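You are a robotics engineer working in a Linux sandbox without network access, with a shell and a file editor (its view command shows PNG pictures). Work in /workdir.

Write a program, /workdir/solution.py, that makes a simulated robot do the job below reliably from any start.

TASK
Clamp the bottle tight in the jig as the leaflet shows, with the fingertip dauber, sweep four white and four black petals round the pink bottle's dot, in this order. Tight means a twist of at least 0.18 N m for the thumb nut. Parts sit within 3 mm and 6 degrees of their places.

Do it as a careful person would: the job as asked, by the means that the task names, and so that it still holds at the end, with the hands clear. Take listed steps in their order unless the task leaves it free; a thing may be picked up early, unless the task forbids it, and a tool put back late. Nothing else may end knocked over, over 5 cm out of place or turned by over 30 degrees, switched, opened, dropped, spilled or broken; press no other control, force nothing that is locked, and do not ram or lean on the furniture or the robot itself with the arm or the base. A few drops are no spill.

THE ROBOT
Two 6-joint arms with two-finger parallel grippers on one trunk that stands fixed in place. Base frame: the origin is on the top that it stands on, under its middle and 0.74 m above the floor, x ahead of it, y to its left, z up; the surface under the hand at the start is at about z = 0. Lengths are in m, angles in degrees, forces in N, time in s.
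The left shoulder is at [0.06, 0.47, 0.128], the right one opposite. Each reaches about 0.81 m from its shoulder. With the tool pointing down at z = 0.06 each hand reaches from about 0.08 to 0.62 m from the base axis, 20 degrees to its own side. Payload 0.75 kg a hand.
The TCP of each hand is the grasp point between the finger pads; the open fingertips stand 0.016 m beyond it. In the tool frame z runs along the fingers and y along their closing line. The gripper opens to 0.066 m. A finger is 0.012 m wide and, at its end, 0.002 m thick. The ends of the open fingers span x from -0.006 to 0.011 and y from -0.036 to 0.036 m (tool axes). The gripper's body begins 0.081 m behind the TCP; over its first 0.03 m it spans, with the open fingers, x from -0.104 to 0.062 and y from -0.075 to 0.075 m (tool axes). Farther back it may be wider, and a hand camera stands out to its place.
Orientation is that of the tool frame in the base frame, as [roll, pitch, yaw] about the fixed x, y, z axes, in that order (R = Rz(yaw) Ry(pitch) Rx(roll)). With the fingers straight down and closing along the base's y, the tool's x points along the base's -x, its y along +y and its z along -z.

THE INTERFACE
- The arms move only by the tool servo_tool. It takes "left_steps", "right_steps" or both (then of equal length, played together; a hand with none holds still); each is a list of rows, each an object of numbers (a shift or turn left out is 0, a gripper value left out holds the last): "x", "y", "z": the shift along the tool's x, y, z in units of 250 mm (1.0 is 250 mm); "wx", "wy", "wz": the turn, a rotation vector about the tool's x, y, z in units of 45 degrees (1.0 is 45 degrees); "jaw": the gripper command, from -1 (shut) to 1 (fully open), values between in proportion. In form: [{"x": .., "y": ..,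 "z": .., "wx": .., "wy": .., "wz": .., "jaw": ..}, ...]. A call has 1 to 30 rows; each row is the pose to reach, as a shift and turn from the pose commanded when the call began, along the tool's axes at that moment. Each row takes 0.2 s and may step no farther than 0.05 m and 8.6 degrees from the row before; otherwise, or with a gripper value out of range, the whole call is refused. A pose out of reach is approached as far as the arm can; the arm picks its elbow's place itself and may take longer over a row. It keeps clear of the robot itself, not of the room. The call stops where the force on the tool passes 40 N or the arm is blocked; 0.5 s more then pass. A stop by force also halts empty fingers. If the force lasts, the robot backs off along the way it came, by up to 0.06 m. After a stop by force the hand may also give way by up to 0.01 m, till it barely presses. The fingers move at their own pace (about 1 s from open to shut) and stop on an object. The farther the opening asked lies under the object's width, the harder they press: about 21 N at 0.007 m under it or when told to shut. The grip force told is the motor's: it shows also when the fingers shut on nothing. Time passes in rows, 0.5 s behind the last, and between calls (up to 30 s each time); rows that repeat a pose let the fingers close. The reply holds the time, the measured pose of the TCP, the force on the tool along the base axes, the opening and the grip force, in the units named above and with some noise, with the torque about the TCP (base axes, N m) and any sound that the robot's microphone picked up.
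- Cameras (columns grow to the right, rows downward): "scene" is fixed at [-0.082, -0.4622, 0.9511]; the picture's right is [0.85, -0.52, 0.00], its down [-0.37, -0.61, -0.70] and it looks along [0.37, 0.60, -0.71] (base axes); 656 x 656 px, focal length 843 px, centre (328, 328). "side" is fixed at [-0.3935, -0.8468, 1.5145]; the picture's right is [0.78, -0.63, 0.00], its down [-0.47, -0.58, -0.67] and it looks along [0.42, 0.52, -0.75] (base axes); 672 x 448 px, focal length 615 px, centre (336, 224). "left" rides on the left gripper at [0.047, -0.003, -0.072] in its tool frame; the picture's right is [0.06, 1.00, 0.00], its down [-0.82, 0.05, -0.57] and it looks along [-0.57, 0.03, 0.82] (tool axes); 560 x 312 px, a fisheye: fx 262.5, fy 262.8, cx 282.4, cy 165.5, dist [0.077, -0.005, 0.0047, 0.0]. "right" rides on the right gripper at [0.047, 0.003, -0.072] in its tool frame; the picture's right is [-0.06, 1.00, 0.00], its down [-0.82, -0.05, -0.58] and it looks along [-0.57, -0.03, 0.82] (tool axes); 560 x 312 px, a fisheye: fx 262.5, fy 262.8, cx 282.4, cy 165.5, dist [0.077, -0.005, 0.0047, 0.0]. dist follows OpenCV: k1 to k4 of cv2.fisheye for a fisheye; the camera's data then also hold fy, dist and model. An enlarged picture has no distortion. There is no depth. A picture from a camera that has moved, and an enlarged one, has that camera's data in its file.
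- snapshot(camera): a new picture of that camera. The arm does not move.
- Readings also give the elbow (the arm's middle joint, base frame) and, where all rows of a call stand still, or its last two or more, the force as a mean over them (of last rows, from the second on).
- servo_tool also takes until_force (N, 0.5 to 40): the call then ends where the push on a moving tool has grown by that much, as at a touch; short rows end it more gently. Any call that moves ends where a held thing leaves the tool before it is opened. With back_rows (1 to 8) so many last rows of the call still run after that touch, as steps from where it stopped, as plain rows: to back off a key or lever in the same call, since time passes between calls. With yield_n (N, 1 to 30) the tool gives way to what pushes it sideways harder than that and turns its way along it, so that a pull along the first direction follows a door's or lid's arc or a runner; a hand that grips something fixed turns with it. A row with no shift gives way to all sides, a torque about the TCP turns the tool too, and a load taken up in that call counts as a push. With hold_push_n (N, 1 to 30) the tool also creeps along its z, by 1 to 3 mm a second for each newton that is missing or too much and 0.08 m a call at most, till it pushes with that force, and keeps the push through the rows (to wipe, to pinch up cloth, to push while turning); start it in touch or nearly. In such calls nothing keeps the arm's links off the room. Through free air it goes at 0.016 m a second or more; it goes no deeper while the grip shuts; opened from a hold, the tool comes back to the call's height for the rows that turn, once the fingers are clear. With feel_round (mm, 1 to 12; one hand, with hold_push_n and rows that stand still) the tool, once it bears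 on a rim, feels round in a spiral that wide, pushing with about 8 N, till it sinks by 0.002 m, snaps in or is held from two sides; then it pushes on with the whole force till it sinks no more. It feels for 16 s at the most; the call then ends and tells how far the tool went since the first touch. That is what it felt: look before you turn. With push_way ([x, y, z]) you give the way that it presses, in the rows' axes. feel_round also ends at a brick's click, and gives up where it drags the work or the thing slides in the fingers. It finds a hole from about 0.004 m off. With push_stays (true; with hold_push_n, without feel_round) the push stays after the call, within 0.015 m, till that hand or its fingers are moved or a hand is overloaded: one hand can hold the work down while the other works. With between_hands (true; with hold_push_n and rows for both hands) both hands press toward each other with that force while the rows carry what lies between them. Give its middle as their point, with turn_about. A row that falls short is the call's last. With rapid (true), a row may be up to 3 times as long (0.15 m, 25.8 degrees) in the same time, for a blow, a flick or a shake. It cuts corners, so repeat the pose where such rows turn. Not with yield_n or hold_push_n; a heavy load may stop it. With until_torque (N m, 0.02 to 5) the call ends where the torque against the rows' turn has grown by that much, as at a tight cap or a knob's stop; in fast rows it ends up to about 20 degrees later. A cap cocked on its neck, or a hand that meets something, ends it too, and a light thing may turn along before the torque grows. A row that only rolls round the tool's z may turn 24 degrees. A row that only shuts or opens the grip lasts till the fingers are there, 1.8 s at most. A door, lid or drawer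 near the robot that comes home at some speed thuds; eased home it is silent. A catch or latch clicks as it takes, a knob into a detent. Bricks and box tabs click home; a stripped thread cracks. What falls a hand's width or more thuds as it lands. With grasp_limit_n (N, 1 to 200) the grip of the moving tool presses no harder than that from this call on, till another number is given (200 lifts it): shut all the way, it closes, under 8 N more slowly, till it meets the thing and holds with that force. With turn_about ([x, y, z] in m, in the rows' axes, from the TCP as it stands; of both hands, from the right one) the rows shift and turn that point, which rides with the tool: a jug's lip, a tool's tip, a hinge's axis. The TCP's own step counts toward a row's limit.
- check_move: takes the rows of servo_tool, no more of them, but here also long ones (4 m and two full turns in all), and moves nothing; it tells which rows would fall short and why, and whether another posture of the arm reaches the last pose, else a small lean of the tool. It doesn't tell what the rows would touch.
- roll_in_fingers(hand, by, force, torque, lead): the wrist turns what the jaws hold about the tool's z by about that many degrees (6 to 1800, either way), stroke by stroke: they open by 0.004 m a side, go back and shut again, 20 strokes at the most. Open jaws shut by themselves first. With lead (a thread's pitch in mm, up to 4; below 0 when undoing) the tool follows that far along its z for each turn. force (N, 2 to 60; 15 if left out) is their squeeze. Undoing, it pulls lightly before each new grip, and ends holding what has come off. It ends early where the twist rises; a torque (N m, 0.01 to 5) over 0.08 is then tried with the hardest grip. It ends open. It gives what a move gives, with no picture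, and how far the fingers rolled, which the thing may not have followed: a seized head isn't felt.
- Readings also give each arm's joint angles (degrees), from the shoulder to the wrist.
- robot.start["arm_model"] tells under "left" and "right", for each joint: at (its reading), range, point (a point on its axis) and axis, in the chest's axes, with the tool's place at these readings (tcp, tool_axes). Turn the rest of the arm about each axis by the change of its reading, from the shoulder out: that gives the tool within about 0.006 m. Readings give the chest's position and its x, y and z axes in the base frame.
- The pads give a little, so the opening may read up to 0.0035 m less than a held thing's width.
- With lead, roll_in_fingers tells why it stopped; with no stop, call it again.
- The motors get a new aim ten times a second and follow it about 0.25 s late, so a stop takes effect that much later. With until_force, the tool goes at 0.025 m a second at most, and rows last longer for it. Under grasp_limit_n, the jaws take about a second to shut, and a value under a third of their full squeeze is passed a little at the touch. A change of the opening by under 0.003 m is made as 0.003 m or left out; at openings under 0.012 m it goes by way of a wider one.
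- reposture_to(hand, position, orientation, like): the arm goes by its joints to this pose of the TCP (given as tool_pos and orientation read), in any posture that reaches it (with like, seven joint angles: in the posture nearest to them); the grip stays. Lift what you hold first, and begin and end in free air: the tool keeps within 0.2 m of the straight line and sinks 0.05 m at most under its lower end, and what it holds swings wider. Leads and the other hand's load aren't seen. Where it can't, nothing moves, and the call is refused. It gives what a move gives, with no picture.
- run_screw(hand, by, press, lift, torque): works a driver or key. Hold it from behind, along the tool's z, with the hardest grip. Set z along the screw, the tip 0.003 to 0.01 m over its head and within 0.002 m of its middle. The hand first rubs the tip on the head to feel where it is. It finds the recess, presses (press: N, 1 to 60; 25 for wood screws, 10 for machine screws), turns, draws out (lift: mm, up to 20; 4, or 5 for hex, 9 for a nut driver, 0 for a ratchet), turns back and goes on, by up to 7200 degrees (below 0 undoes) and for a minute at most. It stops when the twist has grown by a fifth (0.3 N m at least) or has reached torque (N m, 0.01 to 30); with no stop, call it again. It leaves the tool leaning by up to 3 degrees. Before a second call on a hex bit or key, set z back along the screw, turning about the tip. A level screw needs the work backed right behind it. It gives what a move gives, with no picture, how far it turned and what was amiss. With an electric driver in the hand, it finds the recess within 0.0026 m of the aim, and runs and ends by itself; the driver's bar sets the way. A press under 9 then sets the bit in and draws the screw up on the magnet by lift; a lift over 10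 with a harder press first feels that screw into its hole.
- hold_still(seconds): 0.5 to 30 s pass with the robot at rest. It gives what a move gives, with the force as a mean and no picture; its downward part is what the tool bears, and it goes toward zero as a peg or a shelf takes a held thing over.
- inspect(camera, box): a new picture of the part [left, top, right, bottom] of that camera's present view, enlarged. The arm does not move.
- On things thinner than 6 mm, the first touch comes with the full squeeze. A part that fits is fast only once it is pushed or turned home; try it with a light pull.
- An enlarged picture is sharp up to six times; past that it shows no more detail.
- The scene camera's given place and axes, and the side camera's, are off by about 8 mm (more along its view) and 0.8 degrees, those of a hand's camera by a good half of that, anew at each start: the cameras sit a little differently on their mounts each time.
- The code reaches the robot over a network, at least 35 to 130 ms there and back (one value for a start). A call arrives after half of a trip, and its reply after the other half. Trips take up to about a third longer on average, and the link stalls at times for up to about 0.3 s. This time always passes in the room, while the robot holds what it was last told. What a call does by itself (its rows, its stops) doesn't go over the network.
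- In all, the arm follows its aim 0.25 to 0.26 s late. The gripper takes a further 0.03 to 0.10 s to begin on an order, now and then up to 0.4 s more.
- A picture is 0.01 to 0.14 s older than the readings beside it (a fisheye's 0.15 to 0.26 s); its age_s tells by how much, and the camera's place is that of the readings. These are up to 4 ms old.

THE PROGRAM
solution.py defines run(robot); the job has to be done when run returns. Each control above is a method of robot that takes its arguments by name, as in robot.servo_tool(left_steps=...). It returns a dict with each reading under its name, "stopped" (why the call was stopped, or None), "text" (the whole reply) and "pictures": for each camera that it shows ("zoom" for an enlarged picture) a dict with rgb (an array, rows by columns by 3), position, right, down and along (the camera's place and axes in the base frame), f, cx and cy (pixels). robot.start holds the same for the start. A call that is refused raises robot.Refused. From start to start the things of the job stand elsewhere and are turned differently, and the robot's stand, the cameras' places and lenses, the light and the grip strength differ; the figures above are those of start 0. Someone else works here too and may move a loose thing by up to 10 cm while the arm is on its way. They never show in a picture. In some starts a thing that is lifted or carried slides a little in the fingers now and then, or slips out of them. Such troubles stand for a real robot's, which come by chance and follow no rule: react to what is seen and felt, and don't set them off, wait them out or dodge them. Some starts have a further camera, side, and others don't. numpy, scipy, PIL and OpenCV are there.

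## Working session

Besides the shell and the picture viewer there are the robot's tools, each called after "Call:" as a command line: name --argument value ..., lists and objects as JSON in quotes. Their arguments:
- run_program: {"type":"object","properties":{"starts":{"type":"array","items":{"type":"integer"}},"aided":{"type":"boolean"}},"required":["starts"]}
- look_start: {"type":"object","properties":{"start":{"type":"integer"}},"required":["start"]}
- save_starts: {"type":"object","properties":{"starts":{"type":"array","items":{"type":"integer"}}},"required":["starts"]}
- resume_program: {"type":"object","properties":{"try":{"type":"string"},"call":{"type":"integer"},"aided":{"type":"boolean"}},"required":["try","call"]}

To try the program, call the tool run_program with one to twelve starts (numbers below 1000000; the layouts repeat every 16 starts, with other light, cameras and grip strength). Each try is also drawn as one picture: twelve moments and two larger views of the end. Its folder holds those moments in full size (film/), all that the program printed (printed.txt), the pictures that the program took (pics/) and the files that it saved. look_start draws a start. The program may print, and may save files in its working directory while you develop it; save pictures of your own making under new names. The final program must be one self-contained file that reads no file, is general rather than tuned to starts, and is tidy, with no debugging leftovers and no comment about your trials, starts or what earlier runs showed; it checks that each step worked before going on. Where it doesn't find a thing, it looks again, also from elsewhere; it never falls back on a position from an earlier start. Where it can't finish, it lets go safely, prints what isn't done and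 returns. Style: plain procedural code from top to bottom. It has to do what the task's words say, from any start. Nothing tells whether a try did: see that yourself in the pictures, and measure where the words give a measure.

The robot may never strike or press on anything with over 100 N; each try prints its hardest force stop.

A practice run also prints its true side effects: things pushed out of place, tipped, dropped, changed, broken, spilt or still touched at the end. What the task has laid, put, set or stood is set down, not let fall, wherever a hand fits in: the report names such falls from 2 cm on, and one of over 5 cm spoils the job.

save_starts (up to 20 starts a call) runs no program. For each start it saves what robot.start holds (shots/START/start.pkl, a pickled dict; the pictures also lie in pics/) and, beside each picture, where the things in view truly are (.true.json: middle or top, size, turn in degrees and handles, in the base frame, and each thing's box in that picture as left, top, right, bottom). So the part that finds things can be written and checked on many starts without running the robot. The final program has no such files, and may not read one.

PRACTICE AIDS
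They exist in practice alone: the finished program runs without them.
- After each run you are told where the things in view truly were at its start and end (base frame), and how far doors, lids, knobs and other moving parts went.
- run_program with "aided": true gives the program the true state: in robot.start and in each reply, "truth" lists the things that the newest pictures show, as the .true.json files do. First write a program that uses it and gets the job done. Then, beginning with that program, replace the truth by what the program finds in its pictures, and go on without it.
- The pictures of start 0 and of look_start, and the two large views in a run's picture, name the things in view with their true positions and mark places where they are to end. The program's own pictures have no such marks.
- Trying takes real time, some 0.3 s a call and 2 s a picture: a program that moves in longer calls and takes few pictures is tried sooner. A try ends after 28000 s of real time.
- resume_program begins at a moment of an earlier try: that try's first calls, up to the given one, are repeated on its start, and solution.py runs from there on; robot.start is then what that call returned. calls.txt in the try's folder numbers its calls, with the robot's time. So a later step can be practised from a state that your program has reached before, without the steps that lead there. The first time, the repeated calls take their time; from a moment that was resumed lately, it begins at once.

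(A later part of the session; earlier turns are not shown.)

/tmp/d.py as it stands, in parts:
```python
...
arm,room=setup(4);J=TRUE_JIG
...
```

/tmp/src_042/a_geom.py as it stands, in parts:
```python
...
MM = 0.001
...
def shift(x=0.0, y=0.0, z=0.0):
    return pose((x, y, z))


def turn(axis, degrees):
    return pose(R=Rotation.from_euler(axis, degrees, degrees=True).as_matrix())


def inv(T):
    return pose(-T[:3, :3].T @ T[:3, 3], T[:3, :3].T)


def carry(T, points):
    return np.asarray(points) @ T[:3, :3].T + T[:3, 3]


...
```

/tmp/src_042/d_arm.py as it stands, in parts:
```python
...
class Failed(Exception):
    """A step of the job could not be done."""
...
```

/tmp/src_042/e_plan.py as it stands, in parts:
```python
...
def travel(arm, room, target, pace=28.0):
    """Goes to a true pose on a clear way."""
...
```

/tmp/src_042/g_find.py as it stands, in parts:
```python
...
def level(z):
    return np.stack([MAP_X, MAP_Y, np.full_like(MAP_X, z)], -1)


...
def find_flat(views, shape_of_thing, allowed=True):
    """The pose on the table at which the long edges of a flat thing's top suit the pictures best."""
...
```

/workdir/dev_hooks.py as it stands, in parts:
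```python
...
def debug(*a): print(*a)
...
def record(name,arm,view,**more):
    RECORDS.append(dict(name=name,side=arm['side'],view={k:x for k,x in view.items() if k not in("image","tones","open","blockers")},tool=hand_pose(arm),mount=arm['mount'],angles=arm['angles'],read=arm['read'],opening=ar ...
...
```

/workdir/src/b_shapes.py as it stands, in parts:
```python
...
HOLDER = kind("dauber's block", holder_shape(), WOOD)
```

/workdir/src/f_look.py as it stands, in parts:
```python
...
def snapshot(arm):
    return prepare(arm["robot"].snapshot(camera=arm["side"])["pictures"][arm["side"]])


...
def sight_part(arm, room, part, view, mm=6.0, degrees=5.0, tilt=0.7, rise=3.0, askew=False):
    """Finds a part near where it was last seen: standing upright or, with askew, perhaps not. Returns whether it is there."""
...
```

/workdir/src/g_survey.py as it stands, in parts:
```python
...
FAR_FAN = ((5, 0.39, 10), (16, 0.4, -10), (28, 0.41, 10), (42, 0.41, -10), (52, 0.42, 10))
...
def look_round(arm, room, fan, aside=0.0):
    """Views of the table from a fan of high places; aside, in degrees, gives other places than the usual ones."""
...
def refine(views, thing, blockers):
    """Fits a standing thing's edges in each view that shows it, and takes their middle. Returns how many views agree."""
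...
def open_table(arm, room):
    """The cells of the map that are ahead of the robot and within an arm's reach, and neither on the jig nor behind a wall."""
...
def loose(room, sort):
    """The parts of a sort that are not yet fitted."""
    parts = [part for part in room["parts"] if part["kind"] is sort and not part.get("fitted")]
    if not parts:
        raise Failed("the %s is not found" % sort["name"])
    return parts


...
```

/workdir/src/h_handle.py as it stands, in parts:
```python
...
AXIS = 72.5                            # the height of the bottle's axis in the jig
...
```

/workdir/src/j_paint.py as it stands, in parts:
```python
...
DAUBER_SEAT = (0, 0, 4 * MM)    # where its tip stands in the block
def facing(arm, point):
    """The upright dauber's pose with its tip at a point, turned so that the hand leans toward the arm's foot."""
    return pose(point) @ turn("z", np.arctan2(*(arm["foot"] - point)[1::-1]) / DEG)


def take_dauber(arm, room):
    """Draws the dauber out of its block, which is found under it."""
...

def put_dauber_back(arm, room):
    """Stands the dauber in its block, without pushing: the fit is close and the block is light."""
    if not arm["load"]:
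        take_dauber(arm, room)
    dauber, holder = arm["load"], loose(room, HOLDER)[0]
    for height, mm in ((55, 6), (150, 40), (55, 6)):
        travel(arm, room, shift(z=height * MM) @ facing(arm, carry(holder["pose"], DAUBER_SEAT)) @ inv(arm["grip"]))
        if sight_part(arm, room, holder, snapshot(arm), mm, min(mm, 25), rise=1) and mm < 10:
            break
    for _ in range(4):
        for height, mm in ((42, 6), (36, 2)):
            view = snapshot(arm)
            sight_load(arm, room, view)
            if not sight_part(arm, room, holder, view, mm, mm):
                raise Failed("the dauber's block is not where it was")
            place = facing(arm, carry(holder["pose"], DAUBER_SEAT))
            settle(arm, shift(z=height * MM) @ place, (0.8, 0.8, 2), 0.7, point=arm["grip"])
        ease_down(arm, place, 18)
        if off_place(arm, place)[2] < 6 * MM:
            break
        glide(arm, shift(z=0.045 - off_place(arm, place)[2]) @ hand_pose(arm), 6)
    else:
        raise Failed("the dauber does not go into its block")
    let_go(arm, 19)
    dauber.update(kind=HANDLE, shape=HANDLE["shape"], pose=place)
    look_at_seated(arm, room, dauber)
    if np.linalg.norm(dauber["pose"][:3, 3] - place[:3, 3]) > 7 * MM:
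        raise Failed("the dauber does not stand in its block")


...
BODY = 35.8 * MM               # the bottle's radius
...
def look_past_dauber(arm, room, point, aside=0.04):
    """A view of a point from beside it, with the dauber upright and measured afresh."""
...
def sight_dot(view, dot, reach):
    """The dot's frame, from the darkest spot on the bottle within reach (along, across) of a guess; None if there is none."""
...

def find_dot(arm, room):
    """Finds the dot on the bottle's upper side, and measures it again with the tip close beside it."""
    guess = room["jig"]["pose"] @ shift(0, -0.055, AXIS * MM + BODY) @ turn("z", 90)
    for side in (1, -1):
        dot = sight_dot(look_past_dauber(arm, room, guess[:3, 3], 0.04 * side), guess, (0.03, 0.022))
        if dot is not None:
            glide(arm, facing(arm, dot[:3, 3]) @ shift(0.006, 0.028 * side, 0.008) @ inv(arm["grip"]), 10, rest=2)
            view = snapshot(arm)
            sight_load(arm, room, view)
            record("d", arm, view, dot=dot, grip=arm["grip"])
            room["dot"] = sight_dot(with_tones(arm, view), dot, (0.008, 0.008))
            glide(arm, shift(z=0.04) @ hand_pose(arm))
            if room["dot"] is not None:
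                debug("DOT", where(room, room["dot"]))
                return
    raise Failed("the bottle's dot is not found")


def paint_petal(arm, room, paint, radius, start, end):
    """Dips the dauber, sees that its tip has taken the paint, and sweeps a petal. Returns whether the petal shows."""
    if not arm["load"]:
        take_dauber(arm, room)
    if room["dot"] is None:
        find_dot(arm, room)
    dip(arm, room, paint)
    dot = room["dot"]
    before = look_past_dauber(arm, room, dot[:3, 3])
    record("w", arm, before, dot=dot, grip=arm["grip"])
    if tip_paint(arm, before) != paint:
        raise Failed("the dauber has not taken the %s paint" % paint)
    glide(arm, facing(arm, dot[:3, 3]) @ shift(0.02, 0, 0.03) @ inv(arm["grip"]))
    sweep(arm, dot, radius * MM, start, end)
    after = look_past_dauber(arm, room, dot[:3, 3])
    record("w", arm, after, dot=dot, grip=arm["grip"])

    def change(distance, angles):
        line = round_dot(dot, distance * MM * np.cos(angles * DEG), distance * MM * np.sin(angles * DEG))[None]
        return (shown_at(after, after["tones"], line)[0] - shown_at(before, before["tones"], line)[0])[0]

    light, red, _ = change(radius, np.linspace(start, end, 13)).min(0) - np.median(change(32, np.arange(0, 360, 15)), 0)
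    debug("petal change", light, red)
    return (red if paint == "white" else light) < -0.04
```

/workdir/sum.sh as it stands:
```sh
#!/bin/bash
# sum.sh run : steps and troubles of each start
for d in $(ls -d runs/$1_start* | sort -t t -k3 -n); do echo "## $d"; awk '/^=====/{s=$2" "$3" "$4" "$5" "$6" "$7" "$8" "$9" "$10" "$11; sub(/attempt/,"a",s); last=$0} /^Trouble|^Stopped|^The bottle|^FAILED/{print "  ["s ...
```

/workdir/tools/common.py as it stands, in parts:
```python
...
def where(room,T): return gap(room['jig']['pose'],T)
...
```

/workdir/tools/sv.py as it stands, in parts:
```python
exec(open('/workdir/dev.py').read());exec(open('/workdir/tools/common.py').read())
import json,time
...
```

```bash
cd /workdir; cat > /tmp/e.py <<'E'
import sys;sys.path.insert(0,'/workdir/tools')
p='/workdir/src/j_paint.py';s=open(p).read()
a=s.index('def put_dauber_back');b=s.index('    for _ in range(4):\n        for height, mm in ((42, 6)')
s=s[:a]+'''def come_to_holder(arm, room, holder):
    """Brings the held dauber over its block, which is searched for if it is not where it was."""
    for attempt in range(2):
        if attempt:
            views = look_round(arm, room, FAR_FAN)
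            near = np.linalg.norm(level(0) - holder["pose"][:3, 3], axis=-1) < 0.15
            holder["pose"] = find_flat(views, holder["shape"], near & open_table(arm, room))
            refine(views, holder, [])
        travel(arm, room, shift(z=0.055) @ facing(arm, carry(holder["pose"], DAUBER_SEAT)) @ inv(arm["grip"]))
        if sight_part(arm, room, holder, snapshot(arm), 6, 25, rise=1):
            return
    raise Failed("the dauber's block is not found")


def put_dauber_back(arm, room):
    """Stands the dauber in its block, without pushing: the fit is close and the block is light."""
    if not arm["load"]:
        take_dauber(arm, room)
    dauber, holder = arm["load"], loose(room, HOLDER)[0]
    come_to_holder(arm, room, holder)
'''+s[b:]
a=s.index('def find_dot');b=s.index('def paint_petal')
s=s[:a]+'''def find_dot(arm, room):
    """Finds the dot on the bottle's upper side, from one side of it or else from the other."""
    guess = room["jig"]["pose"] @ shift(0, -0.055, AXIS * MM + BODY) @ turn("z", 90)
    for aside in (0.04, -0.04):
        view = look_past_dauber(arm, room, guess[:3, 3], aside)
        record("d", arm, view, dot=guess, grip=arm["grip"])
        room["dot"] = sight_dot(view, guess, (0.03, 0.022))
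        if room["dot"] is not None:
            debug("DOT", where(room, room["dot"]))
            return
    raise Failed("the bottle's dot is not found")


'''+s[b:]
open(p,'w').write(s)
E
python3 /tmp/e.py; ./build.sh tools/common.py; rm -rf /tmp/src_046; cp -r src /tmp/src_046; df -h /workdir | tail -1; du -sh runs
```

```text
/dev/vda        252G  7.4G   74G  10% /
5.8G	runs
```

Call:
run_program --starts '[16,17,18,19,20,21,22,23,24,25,26,27]'

```text
start 16: the program ran to its end; ended at 1682 s after 1296 calls; force stops 0; side effects: none; picture: runs/046_start16/film.png
truly, at the start (base frame, m): bottle saddle middle [0.499, 0.213, 0.023], turned 6.0 degrees; end stop middle [0.43, 0.485, 0.043], turned -90.0 degrees; bottle saddle middle [0.304, 0.399, 0.023], turned 152.0 degrees; end stop middle [0.43, 0.385, 0.043], turned -90.0 degrees; neck rest middle [0.177, 0.31, 0.037], turned -140.0 degrees; clamp bar middle [0.203, 0.471, 0.007], turned 158.0 degrees; pink bottle middle [0.43, 0.1, 0.04], turned 0.0 degrees; thumb nut middle [0.361, 0.246, 0.009], turned -58.0 degrees; thumb nut middle [0.463, 0.581, 0.009], turned -14.0 degrees; fingertip dauber middle [0.432, -0.125, 0.05], turned -90.0 degrees; drying rack middle [0.28, -0.285, 0.014], turned -90.0 degrees; resin palette middle [0.445, -0.273, 0.008], turned 82.0 degrees; jig leaflet middle [0.629, 0.128, 0.133], turned -89.0 degrees; drying rack leaflet middle [0.624, -0.335, 0.133], turned -90.0 degrees
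truly, at the end (base frame, m): bottle saddle middle [0.275, 0.095, 0.029], turned -90.0 degrees; end stop middle [0.275, -0.044, 0.045], turned -90.0 degrees; bottle saddle middle [0.275, 0.005, 0.029], turned 90.0 degrees; end stop middle [0.275, 0.264, 0.045], turned -90.0 degrees; neck rest middle [0.275, 0.199, 0.055], turned -90.0 degrees; clamp bar middle [0.274, 0.201, 0.099], turned 90.0 degrees; pink bottle middle [0.275, 0.11, 0.073], turned 0.0 degrees; thumb nut middle [0.239, 0.2, 0.115], turned -95.0 degrees; thumb nut middle [0.311, 0.2, 0.115], turned 60.0 degrees; fingertip dauber middle [0.428, -0.127, 0.05], turned -87.0 degrees; drying rack middle [0.28, -0.285, 0.014], turned -90.0 degrees; resin palette middle [0.449, -0.27, 0.008], turned 82.0 degrees; jig leaflet middle [0.629, 0.128, 0.133], turned -89.0 degrees; drying rack leaflet middle [0.624, -0.335, 0.133], turned -90.0 degrees

start 17: the program ran to its end; ended at 1730 s after 1373 calls; force stops 0; side effects: none; picture: runs/046_start17/film.png
truly, at the start (base frame, m): bottle saddle middle [0.369, 0.304, 0.023], turned 68.0 degrees; end stop middle [0.43, 0.485, 0.043], turned -90.0 degrees; bottle saddle middle [0.31, 0.461, 0.023], turned -38.0 degrees; end stop middle [0.43, 0.385, 0.043], turned -90.0 degrees; neck rest middle [0.462, 0.56, 0.037], turned -70.0 degrees; clamp bar middle [0.126, 0.354, 0.007], turned 116.0 degrees; pink bottle middle [0.43, 0.1, 0.04], turned 0.0 degrees; thumb nut middle [0.347, 0.161, 0.009], turned 160.0 degrees; thumb nut middle [0.326, 0.555, 0.009], turned -57.0 degrees; fingertip dauber middle [0.432, -0.125, 0.05], turned -90.0 degrees; drying rack middle [0.28, -0.285, 0.014], turned -90.0 degrees; resin palette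 middle [0.461, -0.279, 0.008], turned 85.0 degrees; drying rack leaflet middle [0.624, -0.335, 0.133], turned -90.0 degrees
truly, at the end (base frame, m): bottle saddle middle [0.275, 0.005, 0.029], turned 90.0 degrees; end stop middle [0.275, -0.044, 0.045], turned -90.0 degrees; bottle saddle middle [0.275, 0.095, 0.029], turned -90.0 degrees; end stop middle [0.275, 0.264, 0.045], turned -90.0 degrees; neck rest middle [0.275, 0.2, 0.055], turned -91.0 degrees; clamp bar middle [0.275, 0.2, 0.099], turned -90.0 degrees; pink bottle middle [0.275, 0.111, 0.073], turned 0.0 degrees; thumb nut middle [0.239, 0.2, 0.115], turned 103.0 degrees; thumb nut middle [0.311, 0.2, 0.115], turned -82.0 degrees; fingertip dauber middle [0.432, -0.126, 0.05], turned -90.0 degrees; drying rack middle [0.28, -0.285, 0.014], turned -90.0 degrees; resin palette middle [0.467, -0.274, 0.008], turned 85.0 degrees; drying rack leaflet middle [0.624, -0.335, 0.133], turned -90.0 degrees

start 18: the program ran to its end; ended at 1768 s after 1495 calls; force stops 0; side effects: none; picture: runs/046_start18/film.png
truly, at the start (base frame, m): bottle saddle middle [0.284, 0.468, 0.023], turned 129.0 degrees; end stop middle [0.43, 0.485, 0.043], turned -90.0 degrees; bottle saddle middle [0.357, 0.154, 0.023], turned 157.0 degrees; end stop middle [0.43, 0.385, 0.043], turned -90.0 degrees; neck rest middle [0.202, 0.376, 0.037], turned 78.0 degrees; clamp bar middle [0.388, 0.556, 0.007], turned -24.0 degrees; pink bottle middle [0.43, 0.1, 0.04], turned 0.0 degrees; thumb nut middle [0.339, 0.364, 0.009], turned 77.0 degrees; thumb nut middle [0.318, 0.53, 0.009], turned -18.0 degrees; fingertip dauber middle [0.432, -0.125, 0.05], turned -90.0 degrees; drying rack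 middle [0.28, -0.285, 0.014], turned -90.0 degrees; resin palette middle [0.442, -0.254, 0.008], turned 99.0 degrees; drying rack leaflet middle [0.624, -0.335, 0.133], turned -90.0 degrees
truly, at the end (base frame, m): bottle saddle middle [0.275, 0.005, 0.029], turned 90.0 degrees; end stop middle [0.275, -0.044, 0.045], turned -90.0 degrees; bottle saddle middle [0.275, 0.095, 0.029], turned 90.0 degrees; end stop middle [0.275, 0.264, 0.045], turned -90.0 degrees; neck rest middle [0.274, 0.2, 0.055], turned 89.0 degrees; clamp bar middle [0.275, 0.2, 0.099], turned 90.0 degrees; pink bottle middle [0.275, 0.111, 0.073], turned 0.0 degrees; thumb nut middle [0.239, 0.2, 0.115], turned 9.0 degrees; thumb nut middle [0.311, 0.2, 0.115], turned -73.0 degrees; fingertip dauber middle [0.432, -0.124, 0.05], turned -91.0 degrees; drying rack middle [0.28, -0.285, 0.014], turned -90.0 degrees; resin palette middle [0.446, -0.25, 0.008], turned 98.0 degrees; drying rack leaflet middle [0.624, -0.335, 0.133], turned -90.0 degrees

start 19: the program ran to its end; ended at 1669 s after 1301 calls; force stops 0; side effects: none; picture: runs/046_start19/film.png
truly, at the start (base frame, m): bottle saddle middle [0.354, 0.31, 0.023], turned -164.0 degrees; end stop middle [0.43, 0.485, 0.043], turned -90.0 degrees; bottle saddle middle [0.395, 0.562, 0.023], turned 116.0 degrees; end stop middle [0.43, 0.385, 0.043], turned -90.0 degrees; neck rest middle [0.314, 0.436, 0.037], turned -29.0 degrees; clamp bar middle [0.291, 0.521, 0.007], turned 86.0 degrees; pink bottle middle [0.43, 0.1, 0.04], turned 0.0 degrees; thumb nut middle [0.157, 0.269, 0.009], turned -81.0 degrees; thumb nut middle [0.168, 0.352, 0.009], turned 146.0 degrees; fingertip dauber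 middle [0.432, -0.125, 0.05], turned -90.0 degrees; drying rack middle [0.28, -0.285, 0.014], turned -90.0 degrees; resin palette middle [0.42, -0.23, 0.008], turned 93.0 degrees; drying rack leaflet middle [0.624, -0.335, 0.133], turned -90.0 degrees
truly, at the end (base frame, m): bottle saddle middle [0.275, 0.005, 0.029], turned -90.0 degrees; end stop middle [0.275, -0.044, 0.045], turned -90.0 degrees; bottle saddle middle [0.275, 0.095, 0.029], turned -90.0 degrees; end stop middle [0.275, 0.264, 0.045], turned -90.0 degrees; neck rest middle [0.276, 0.201, 0.055], turned -90.0 degrees; clamp bar middle [0.274, 0.2, 0.099], turned 90.0 degrees; pink bottle middle [0.275, 0.111, 0.073], turned 0.0 degrees; thumb nut middle [0.239, 0.2, 0.115], turned -117.0 degrees; thumb nut middle [0.311, 0.2, 0.115], turned 137.0 degrees; fingertip dauber middle [0.431, -0.125, 0.05], turned -90.0 degrees; drying rack middle [0.28, -0.285, 0.014], turned -90.0 degrees; resin palette middle [0.424, -0.227, 0.008], turned 93.0 degrees; drying rack leaflet middle [0.624, -0.335, 0.133], turned -90.0 degrees

start 20: the program ran to its end; ended at 1819 s after 1357 calls; force stops 0; side effects: none; picture: runs/046_start20/film.png
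truly, at the start (base frame, m): bottle saddle middle [0.3, 0.547, 0.023], turned 85.0 degrees; end stop middle [0.43, 0.485, 0.043], turned -90.0 degrees; bottle saddle middle [0.339, 0.398, 0.023], turned -89.0 degrees; end stop middle [0.43, 0.385, 0.043], turned -90.0 degrees; neck rest middle [0.199, 0.275, 0.037], turned -33.0 degrees; clamp bar middle [0.213, 0.516, 0.007], turned 153.0 degrees; pink bottle middle [0.43, 0.1, 0.04], turned 0.0 degrees; thumb nut middle [0.337, 0.442, 0.009], turned -75.0 degrees; thumb nut middle [0.153, 0.356, 0.009], turned -85.0 degrees; fingertip dauber middle [0.432, -0.125, 0.05], turned -90.0 degrees; drying rack middle [0.28, -0.285, 0.014], turned -90.0 degrees; resin palette middle [0.426, -0.295, 0.008], turned 81.0 degrees; drying rack leaflet middle [0.624, -0.335, 0.133], turned -90.0 degrees
truly, at the end (base frame, m): bottle saddle middle [0.275, 0.095, 0.029], turned -90.0 degrees; end stop middle [0.275, -0.045, 0.045], turned -90.0 degrees; bottle saddle middle [0.275, 0.005, 0.029], turned -90.0 degrees; end stop middle [0.275, 0.264, 0.045], turned -90.0 degrees; neck rest middle [0.275, 0.2, 0.055], turned 89.0 degrees; clamp bar middle [0.275, 0.199, 0.099], turned -90.0 degrees; pink bottle middle [0.275, 0.112, 0.073], turned 0.0 degrees; thumb nut middle [0.239, 0.2, 0.115], turned -116.0 degrees; thumb nut middle [0.311, 0.2, 0.115], turned -105.0 degrees; fingertip dauber middle [0.431, -0.125, 0.05], turned -91.0 degrees; drying rack middle [0.28, -0.285, 0.014], turned -90.0 degrees; resin palette middle [0.429, -0.292, 0.008], turned 81.0 degrees; drying rack leaflet middle [0.624, -0.335, 0.133], turned -90.0 degrees

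start 21: the program ran to its end; ended at 1755 s after 1443 calls; force stops 0; side effects: none; picture: runs/046_start21/film.png
truly, at the start (base frame, m): bottle saddle middle [0.105, 0.258, 0.023], turned 15.0 degrees; end stop middle [0.43, 0.485, 0.043], turned -90.0 degrees; bottle saddle middle [0.44, 0.57, 0.023], turned -126.0 degrees; end stop middle [0.43, 0.385, 0.043], turned -90.0 degrees; neck rest middle [0.283, 0.346, 0.037], turned 71.0 degrees; clamp bar middle [0.232, 0.46, 0.007], turned -83.0 degrees; pink bottle middle [0.43, 0.1, 0.04], turned 0.0 degrees; thumb nut middle [0.358, 0.274, 0.009], turned -19.0 degrees; thumb nut middle [0.234, 0.58, 0.009], turned -96.0 degrees; fingertip dauber middle [0.432, -0.125, 0.05], turned -90.0 degrees; drying rack middle [0.28, -0.285, 0.014], turned -90.0 degrees; drying rack leaflet middle [0.624, -0.335, 0.133], turned -90.0 degrees; resin palette middle [0.442, -0.235, 0.008], turned 77.0 degrees
truly, at the end (base frame, m): bottle saddle middle [0.275, 0.005, 0.029], turned 90.0 degrees; end stop middle [0.275, -0.044, 0.045], turned -90.0 degrees; bottle saddle middle [0.275, 0.095, 0.029], turned -90.0 degrees; end stop middle [0.275, 0.264, 0.045], turned -90.0 degrees; neck rest middle [0.275, 0.2, 0.055], turned 90.0 degrees; clamp bar middle [0.275, 0.2, 0.099], turned -90.0 degrees; pink bottle middle [0.275, 0.111, 0.073], turned 0.0 degrees; thumb nut middle [0.239, 0.2, 0.115], turned -101.0 degrees; thumb nut middle [0.311, 0.2, 0.115], turned -70.0 degrees; fingertip dauber middle [0.431, -0.124, 0.05], turned -91.0 degrees; drying rack middle [0.28, -0.285, 0.014], turned -90.0 degrees; drying rack leaflet middle [0.624, -0.335, 0.133], turned -90.0 degrees; resin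 palette middle [0.448, -0.231, 0.008], turned 77.0 degrees

start 22: the program ran to its end; ended at 1830 s after 1475 calls; force stops 0; side effects: none; picture: runs/046_start22/film.png
truly, at the start (base frame, m): bottle saddle middle [0.435, 0.574, 0.023], turned -80.0 degrees; end stop middle [0.43, 0.485, 0.043], turned -90.0 degrees; bottle saddle middle [0.305, 0.396, 0.023], turned 165.0 degrees; end stop middle [0.43, 0.385, 0.043], turned -90.0 degrees; neck rest middle [0.223, 0.45, 0.037], turned -35.0 degrees; clamp bar middle [0.325, 0.564, 0.007], turned -82.0 degrees; pink bottle middle [0.43, 0.1, 0.04], turned 0.0 degrees; thumb nut middle [0.295, 0.502, 0.009], turned 156.0 degrees; thumb nut middle [0.109, 0.269, 0.009], turned 45.0 degrees; fingertip dauber middle [0.432, -0.125, 0.05], turned -90.0 degrees; drying rack middle [0.28, -0.285, 0.014], turned -90.0 degrees; drying rack leaflet middle [0.624, -0.335, 0.133], turned -90.0 degrees; resin palette middle [0.456, -0.229, 0.008], turned 98.0 degrees; jig leaflet middle [0.626, 0.13, 0.133], turned -88.0 degrees
truly, at the end (base frame, m): bottle saddle middle [0.275, 0.095, 0.029], turned -90.0 degrees; end stop middle [0.275, -0.045, 0.045], turned -90.0 degrees; bottle saddle middle [0.275, 0.005, 0.029], turned 90.0 degrees; end stop middle [0.275, 0.264, 0.045], turned -90.0 degrees; neck rest middle [0.275, 0.199, 0.055], turned 90.0 degrees; clamp bar middle [0.275, 0.199, 0.099], turned 90.0 degrees; pink bottle middle [0.275, 0.11, 0.073], turned 0.0 degrees; thumb nut middle [0.239, 0.2, 0.115], turned 37.0 degrees; thumb nut middle [0.311, 0.2, 0.115], turned 80.0 degrees; fingertip dauber middle [0.432, -0.125, 0.05], turned -94.0 degrees; drying rack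 middle [0.28, -0.285, 0.014], turned -90.0 degrees; drying rack leaflet middle [0.624, -0.335, 0.133], turned -90.0 degrees; resin palette middle [0.461, -0.225, 0.008], turned 98.0 degrees; jig leaflet middle [0.626, 0.13, 0.133], turned -88.0 degrees

start 23: the program ran to its end; ended at 552 s after 238 calls; force stops 0; side effects: none; picture: runs/046_start23/film.png
truly, at the start (base frame, m): bottle saddle middle [0.32, 0.441, 0.023], turned 58.0 degrees; end stop middle [0.43, 0.485, 0.043], turned -90.0 degrees; bottle saddle middle [0.219, 0.518, 0.023], turned 6.0 degrees; end stop middle [0.43, 0.385, 0.043], turned -90.0 degrees; neck rest middle [0.122, 0.347, 0.037], turned 133.0 degrees; clamp bar middle [0.502, 0.534, 0.007], turned -178.0 degrees; pink bottle middle [0.43, 0.1, 0.04], turned 0.0 degrees; thumb nut middle [0.22, 0.357, 0.009], turned -105.0 degrees; thumb nut middle [0.167, 0.181, 0.009], turned 65.0 degrees; fingertip dauber middle [0.432, -0.125, 0.05], turned -90.0 degrees; drying rack middle [0.28, -0.285, 0.014], turned -90.0 degrees; drying rack leaflet middle [0.624, -0.335, 0.133], turned -90.0 degrees; jig leaflet middle [0.632, 0.143, 0.133], turned -90.0 degrees; resin palette middle [0.462, -0.232, 0.008], turned 90.0 degrees
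truly, at the end (base frame, m): bottle saddle middle [0.334, 0.449, 0.006], turned 58.0 degrees; end stop middle [0.43, 0.485, 0.043], turned -90.0 degrees; bottle saddle middle [0.219, 0.518, 0.023], turned 6.0 degrees; end stop middle [0.43, 0.385, 0.043], turned -90.0 degrees; neck rest middle [0.122, 0.347, 0.037], turned 133.0 degrees; clamp bar middle [0.502, 0.534, 0.007], turned -178.0 degrees; pink bottle middle [0.43, 0.1, 0.04], turned 0.0 degrees; thumb nut middle [0.22, 0.357, 0.009], turned -105.0 degrees; thumb nut middle [0.167, 0.181, 0.009], turned 65.0 degrees; fingertip dauber middle [0.432, -0.125, 0.05], turned -90.0 degrees; drying rack middle [0.28, -0.285, 0.014], turned -90.0 degrees; drying rack leaflet middle [0.624, -0.335, 0.133], turned -90.0 degrees; jig leaflet middle [0.632, 0.143, 0.133], turned -90.0 degrees; resin palette middle [0.462, -0.232, 0.008], turned 90.0 degrees

start 24: the program ran to its end; ended at 1847 s after 1367 calls; force stops 1, the hardest at 42 N; side effects: none; picture: runs/046_start24/film.png
truly, at the start (base frame, m): bottle saddle middle [0.156, 0.187, 0.023], turned -94.0 degrees; end stop middle [0.43, 0.485, 0.043], turned -90.0 degrees; bottle saddle middle [0.477, 0.555, 0.023], turned -106.0 degrees; end stop middle [0.43, 0.385, 0.043], turned -90.0 degrees; neck rest middle [0.292, 0.385, 0.037], turned -86.0 degrees; clamp bar middle [0.29, 0.554, 0.007], turned -53.0 degrees; pink bottle middle [0.43, 0.1, 0.04], turned 0.0 degrees; thumb nut middle [0.078, 0.33, 0.009], turned -169.0 degrees; thumb nut middle [0.351, 0.058, 0.009], turned -117.0 degrees; fingertip dauber middle [0.432, -0.125, 0.05], turned -90.0 degrees; drying rack middle [0.28, -0.285, 0.014], turned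 -90.0 degrees; jig leaflet middle [0.609, 0.132, 0.133], turned -89.0 degrees; resin palette middle [0.429, -0.293, 0.008], turned 75.0 degrees; drying rack leaflet middle [0.624, -0.335, 0.133], turned -90.0 degrees
truly, at the end (base frame, m): bottle saddle middle [0.275, 0.005, 0.029], turned -90.0 degrees; end stop middle [0.275, -0.044, 0.045], turned -90.0 degrees; bottle saddle middle [0.275, 0.095, 0.029], turned 90.0 degrees; end stop middle [0.275, 0.264, 0.045], turned -90.0 degrees; neck rest middle [0.276, 0.2, 0.055], turned -90.0 degrees; clamp bar middle [0.276, 0.199, 0.099], turned 90.0 degrees; pink bottle middle [0.275, 0.11, 0.073], turned 0.0 degrees; thumb nut middle [0.311, 0.2, 0.115], turned -120.0 degrees; thumb nut middle [0.239, 0.2, 0.115], turned -33.0 degrees; fingertip dauber middle [0.429, -0.126, 0.05], turned -92.0 degrees; drying rack middle [0.28, -0.285, 0.014], turned -90.0 degrees; jig leaflet middle [0.609, 0.132, 0.133], turned -89.0 degrees; resin palette middle [0.436, -0.289, 0.008], turned 75.0 degrees; drying rack leaflet middle [0.624, -0.335, 0.133], turned -90.0 degrees

start 25: the program ran to its end; ended at 1686 s after 1307 calls; force stops 0; side effects: none; picture: runs/046_start25/film.png
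truly, at the start (base frame, m): bottle saddle middle [0.424, 0.276, 0.023], turned 97.0 degrees; end stop middle [0.43, 0.485, 0.043], turned -90.0 degrees; bottle saddle middle [0.43, 0.335, 0.027], turned -90.0 degrees; end stop middle [0.43, 0.385, 0.043], turned -90.0 degrees; neck rest middle [0.331, 0.392, 0.037], turned 45.0 degrees; clamp bar middle [0.242, 0.548, 0.007], turned 87.0 degrees; pink bottle middle [0.43, 0.1, 0.04], turned 0.0 degrees; thumb nut middle [0.142, 0.25, 0.009], turned 7.0 degrees; thumb nut middle [0.314, 0.491, 0.009], turned 43.0 degrees; fingertip dauber middle [0.432, -0.125, 0.05], turned -90.0 degrees; drying rack middle [0.28, -0.285, 0.014], turned -90.0 degrees; resin palette middle [0.437, -0.267, 0.008], turned 56.0 degrees; drying rack leaflet middle [0.624, -0.335, 0.133], turned -90.0 degrees
truly, at the end (base frame, m): bottle saddle middle [0.275, 0.005, 0.029], turned 90.0 degrees; end stop middle [0.275, -0.045, 0.045], turned -90.0 degrees; bottle saddle middle [0.275, 0.095, 0.029], turned -90.0 degrees; end stop middle [0.275, 0.264, 0.045], turned -90.0 degrees; neck rest middle [0.276, 0.2, 0.055], turned 90.0 degrees; clamp bar middle [0.274, 0.2, 0.099], turned -90.0 degrees; pink bottle middle [0.275, 0.112, 0.073], turned 0.0 degrees; thumb nut middle [0.239, 0.2, 0.115], turned 17.0 degrees; thumb nut middle [0.311, 0.2, 0.115], turned 6.0 degrees; fingertip dauber middle [0.432, -0.125, 0.05], turned -90.0 degrees; drying rack middle [0.28, -0.285, 0.014], turned -90.0 degrees; resin palette middle [0.44, -0.264, 0.008], turned 56.0 degrees; drying rack leaflet middle [0.624, -0.335, 0.133], turned -90.0 degrees

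start 26: the program ran to its end; ended at 627 s after 293 calls; force stops 0; side effects: none; picture: runs/046_start26/film.png
truly, at the start (base frame, m): bottle saddle middle [0.312, 0.414, 0.023], turned 21.0 degrees; end stop middle [0.43, 0.485, 0.043], turned -90.0 degrees; bottle saddle middle [0.146, 0.332, 0.023], turned -2.0 degrees; end stop middle [0.43, 0.385, 0.043], turned -90.0 degrees; neck rest middle [0.37, 0.556, 0.037], turned -18.0 degrees; clamp bar middle [0.455, 0.57, 0.007], turned -131.0 degrees; pink bottle middle [0.43, 0.1, 0.04], turned 0.0 degrees; thumb nut middle [0.243, 0.563, 0.009], turned 66.0 degrees; thumb nut middle [0.3, 0.337, 0.009], turned 48.0 degrees; fingertip dauber middle [0.432, -0.125, 0.05], turned -90.0 degrees; drying rack middle [0.28, -0.285, 0.014], turned -90.0 degrees; resin palette middle [0.433, -0.262, 0.008], turned 104.0 degrees; drying rack leaflet middle [0.624, -0.335, 0.133], turned -90.0 degrees
truly, at the end (base frame, m): bottle saddle middle [0.275, 0.005, 0.029], turned 90.0 degrees; end stop middle [0.43, 0.485, 0.043], turned -90.0 degrees; bottle saddle middle [0.203, 0.33, 0.006], turned -1.0 degrees; end stop middle [0.43, 0.385, 0.043], turned -90.0 degrees; neck rest middle [0.37, 0.556, 0.037], turned -18.0 degrees; clamp bar middle [0.455, 0.57, 0.007], turned -131.0 degrees; pink bottle middle [0.43, 0.1, 0.04], turned 0.0 degrees; thumb nut middle [0.243, 0.563, 0.009], turned 66.0 degrees; thumb nut middle [0.3, 0.337, 0.009], turned 48.0 degrees; fingertip dauber middle [0.432, -0.125, 0.05], turned -90.0 degrees; drying rack middle [0.28, -0.285, 0.014], turned -90.0 degrees; resin palette middle [0.433, -0.262, 0.008], turned 104.0 degrees; drying rack leaflet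 middle [0.624, -0.335, 0.133], turned -90.0 degrees

start 27: the program ran to its end; ended at 1959 s after 1481 calls; force stops 0; side effects: none; picture: runs/046_start27/film.png
truly, at the start (base frame, m): bottle saddle middle [0.509, 0.554, 0.023], turned -126.0 degrees; end stop middle [0.43, 0.485, 0.043], turned -90.0 degrees; bottle saddle middle [0.276, 0.453, 0.023], turned 148.0 degrees; end stop middle [0.43, 0.385, 0.043], turned -90.0 degrees; neck rest middle [0.33, 0.314, 0.037], turned 25.0 degrees; clamp bar middle [0.08, 0.225, 0.007], turned -15.0 degrees; pink bottle middle [0.43, 0.1, 0.04], turned 0.0 degrees; thumb nut middle [0.418, 0.275, 0.009], turned 76.0 degrees; thumb nut middle [0.212, 0.525, 0.009], turned 169.0 degrees; fingertip dauber middle [0.432, -0.125, 0.05], turned -90.0 degrees; drying rack middle [0.28, -0.285, 0.014], turned -90.0 degrees; resin palette middle [0.447, -0.266, 0.008], turned 112.0 degrees; drying rack leaflet middle [0.624, -0.335, 0.133], turned -90.0 degrees; jig leaflet middle [0.625, 0.119, 0.133], turned -92.0 degrees
truly, at the end (base frame, m): bottle saddle middle [0.275, 0.095, 0.029], turned 90.0 degrees; end stop middle [0.275, -0.045, 0.045], turned -90.0 degrees; bottle saddle middle [0.275, 0.005, 0.029], turned 90.0 degrees; end stop middle [0.275, 0.265, 0.045], turned -90.0 degrees; neck rest middle [0.274, 0.201, 0.055], turned 90.0 degrees; clamp bar middle [0.275, 0.201, 0.099], turned 90.0 degrees; pink bottle middle [0.275, 0.111, 0.073], turned 0.0 degrees; thumb nut middle [0.311, 0.2, 0.115], turned 100.0 degrees; thumb nut middle [0.239, 0.2, 0.115], turned 101.0 degrees; fingertip dauber middle [0.431, -0.126, 0.05], turned -90.0 degrees; drying rack middle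 [0.28, -0.285, 0.014], turned -90.0 degrees; resin palette middle [0.448, -0.263, 0.008], turned 112.0 degrees; drying rack leaflet middle [0.624, -0.335, 0.133], turned -90.0 degrees; jig leaflet middle [0.625, 0.119, 0.133], turned -92.0 degrees
```

```bash
cd /workdir; ./sum.sh 046
```

```text
## runs/046_start16
  [30 go_home a 0 call 1295 t 1676.7  ] The bottle is clamped and the petals are painted.
  ===== END call 1296 t 1682.0
## runs/046_start17
  [31 go_home a 0 call 1372 t 1724.4  ] The bottle is clamped and the petals are painted.
  ===== END call 1373 t 1730.3
## runs/046_start18
  [30 go_home a 0 call 1494 t 1761.4  ] The bottle is clamped and the petals are painted.
  ===== END call 1495 t 1768.1
## runs/046_start19
  [30 go_home a 0 call 1300 t 1663.7  ] The bottle is clamped and the petals are painted.
  ===== END call 1301 t 1668.9
## runs/046_start20
  [30 go_home a 0 call 1356 t 1813.2  ] The bottle is clamped and the petals are painted.
  ===== END call 1357 t 1819.0
## runs/046_start21
  [30 go_home a 0 call 1442 t 1748.8  ] The bottle is clamped and the petals are painted.
  ===== END call 1443 t 1754.5
## runs/046_start22
  [9 fit_part end stop (0, -154, 6.0) 12 a 0] Trouble: the end stop does not sit right
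  [31 go_home a 0 call 1474 t 1823.2  ] The bottle is clamped and the petals are painted.
  ===== END call 1475 t 1829.8
## runs/046_start23
  [7 fit_part saddle (0, -105, 6.0) 12 a 0 call] Trouble: the left arm stopped in row 6 (left hand): the held thing left the tool
  [8 fit_part saddle (0, -105, 6.0) 12 a 1 call] Trouble: the saddle is not where it was
  [9 fit_part saddle (0, -105, 6.0) 12 a 2 call] Trouble: the saddle is not where it was
  [10 fit_part saddle (0, -105, 6.0) 12 a 3 call] Trouble: the saddle is not where it was
  [11 fit_part saddle (0, -105, 6.0) 12 a 4 call] Trouble: the saddle is not where it was
  [12 fit_part saddle (0, -105, 6.0) 12 a 5 call] Trouble: the saddle is not where it was
  [12 fit_part saddle (0, -105, 6.0) 12 a 5 call] Stopped: the saddle is not where it was. Not done: saddles, end stops, neck rest, bottle, clamp bar, thumb nuts, white petals, black petals, dauber ba
  ===== END call 238 t 551.9
## runs/046_start24
  [13 fit_part clamp bar (0, 90, 92) 31 a 0] Trouble: the clamp bar is not where it was
  [13 fit_part clamp bar (0, 90, 92) 31 a 0] Trouble: the left arm stopped in row 4 (left hand): the force on the tool passed its limit at 42 N (the readings are from after the stop)
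  [31 go_home a 0 call 1366 t 1840.8  ] The bottle is clamped and the petals are painted.
  ===== END call 1367 t 1847.2
## runs/046_start25
  [30 go_home a 0 call 1306 t 1680.4  ] The bottle is clamped and the petals are painted.
  ===== END call 1307 t 1685.7
## runs/046_start26
  [8 fit_part saddle (0, -15, 6.0) 12 a 0 call] Trouble: the left arm stopped in row 7 (left hand): the held thing left the tool
  [9 fit_part saddle (0, -15, 6.0) 12 a 1 call] Trouble: the saddle is not where it was
  [10 fit_part saddle (0, -15, 6.0) 12 a 2 call] Trouble: the saddle is not where it was
  [11 fit_part saddle (0, -15, 6.0) 12 a 3 call] Trouble: the saddle is not where it was
  [12 fit_part saddle (0, -15, 6.0) 12 a 4 call] Trouble: the saddle is not where it was
  [13 fit_part saddle (0, -15, 6.0) 12 a 5 call] Trouble: the saddle is not where it was
  [13 fit_part saddle (0, -15, 6.0) 12 a 5 call] Stopped: the saddle is not where it was. Not done: saddles, end stops, neck rest, bottle, clamp bar, thumb nuts, white petals, black petals, dauber bac
  ===== END call 293 t 627.2
## runs/046_start27
  [13 fit_part clamp bar (0, 90, 92) 31 a 0] Trouble: the clamp bar is not where it was
  [31 go_home a 0 call 1480 t 1953.5  ] The bottle is clamped and the petals are painted.
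  ===== END call 1481 t 1959.4
```

```bash
cd /workdir; grep -n "=====" runs/046_start23/log.txt | head -30; ls runs/046_start23 | head -80
```

```text
2:===== 1 calibrate_on_jig attempt 0 call 1 t 0.0
12:===== 2 look_round  attempt 0 call 26 t 60.8
18:===== 3 go_home attempt 0 call 36 t 77.2
19:===== 4 calibrate_on_jig attempt 0 call 37 t 82.3
29:===== 5 look_round  attempt 0 call 64 t 147.7
40:===== 6 find_loose    attempt 0 call 84 t 176.9
50:===== 7 fit_part saddle (0, -105, 6.0) 12 attempt 0 call 84 t 176.9
91:===== 8 fit_part saddle (0, -105, 6.0) 12 attempt 1 call 119 t 256.3
135:===== 9 fit_part saddle (0, -105, 6.0) 12 attempt 2 call 152 t 337.5
164:===== 10 fit_part saddle (0, -105, 6.0) 12 attempt 3 call 179 t 397.1
193:===== 11 fit_part saddle (0, -105, 6.0) 12 attempt 4 call 205 t 457.6
222:===== 12 fit_part saddle (0, -105, 6.0) 12 attempt 5 call 231 t 516.6
231:===== END call 238 t 551.9
calls.txt
film
film.png
k001_part.jpg
k002_part.jpg
k003_load.jpg
k004_load.jpg
k005_part.jpg
k006_part.jpg
k007_part.jpg
k008_part.jpg
k009_part.jpg
k010_part.jpg
k011_part.jpg
k012_part.jpg
k013_part.jpg
k014_part.jpg
k015_part.jpg
k016_part.jpg
k017_part.jpg
log.txt
pics
printed.txt
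records.pkl
solution.py
state_01.pkl
state_02.pkl
state_03.pkl
state_04.pkl
state_05.pkl
state_06.pkl
state_07.pkl
state_08.pkl
state_09.pkl
state_10.pkl
state_11.pkl
state_12.pkl
trace.txt
```

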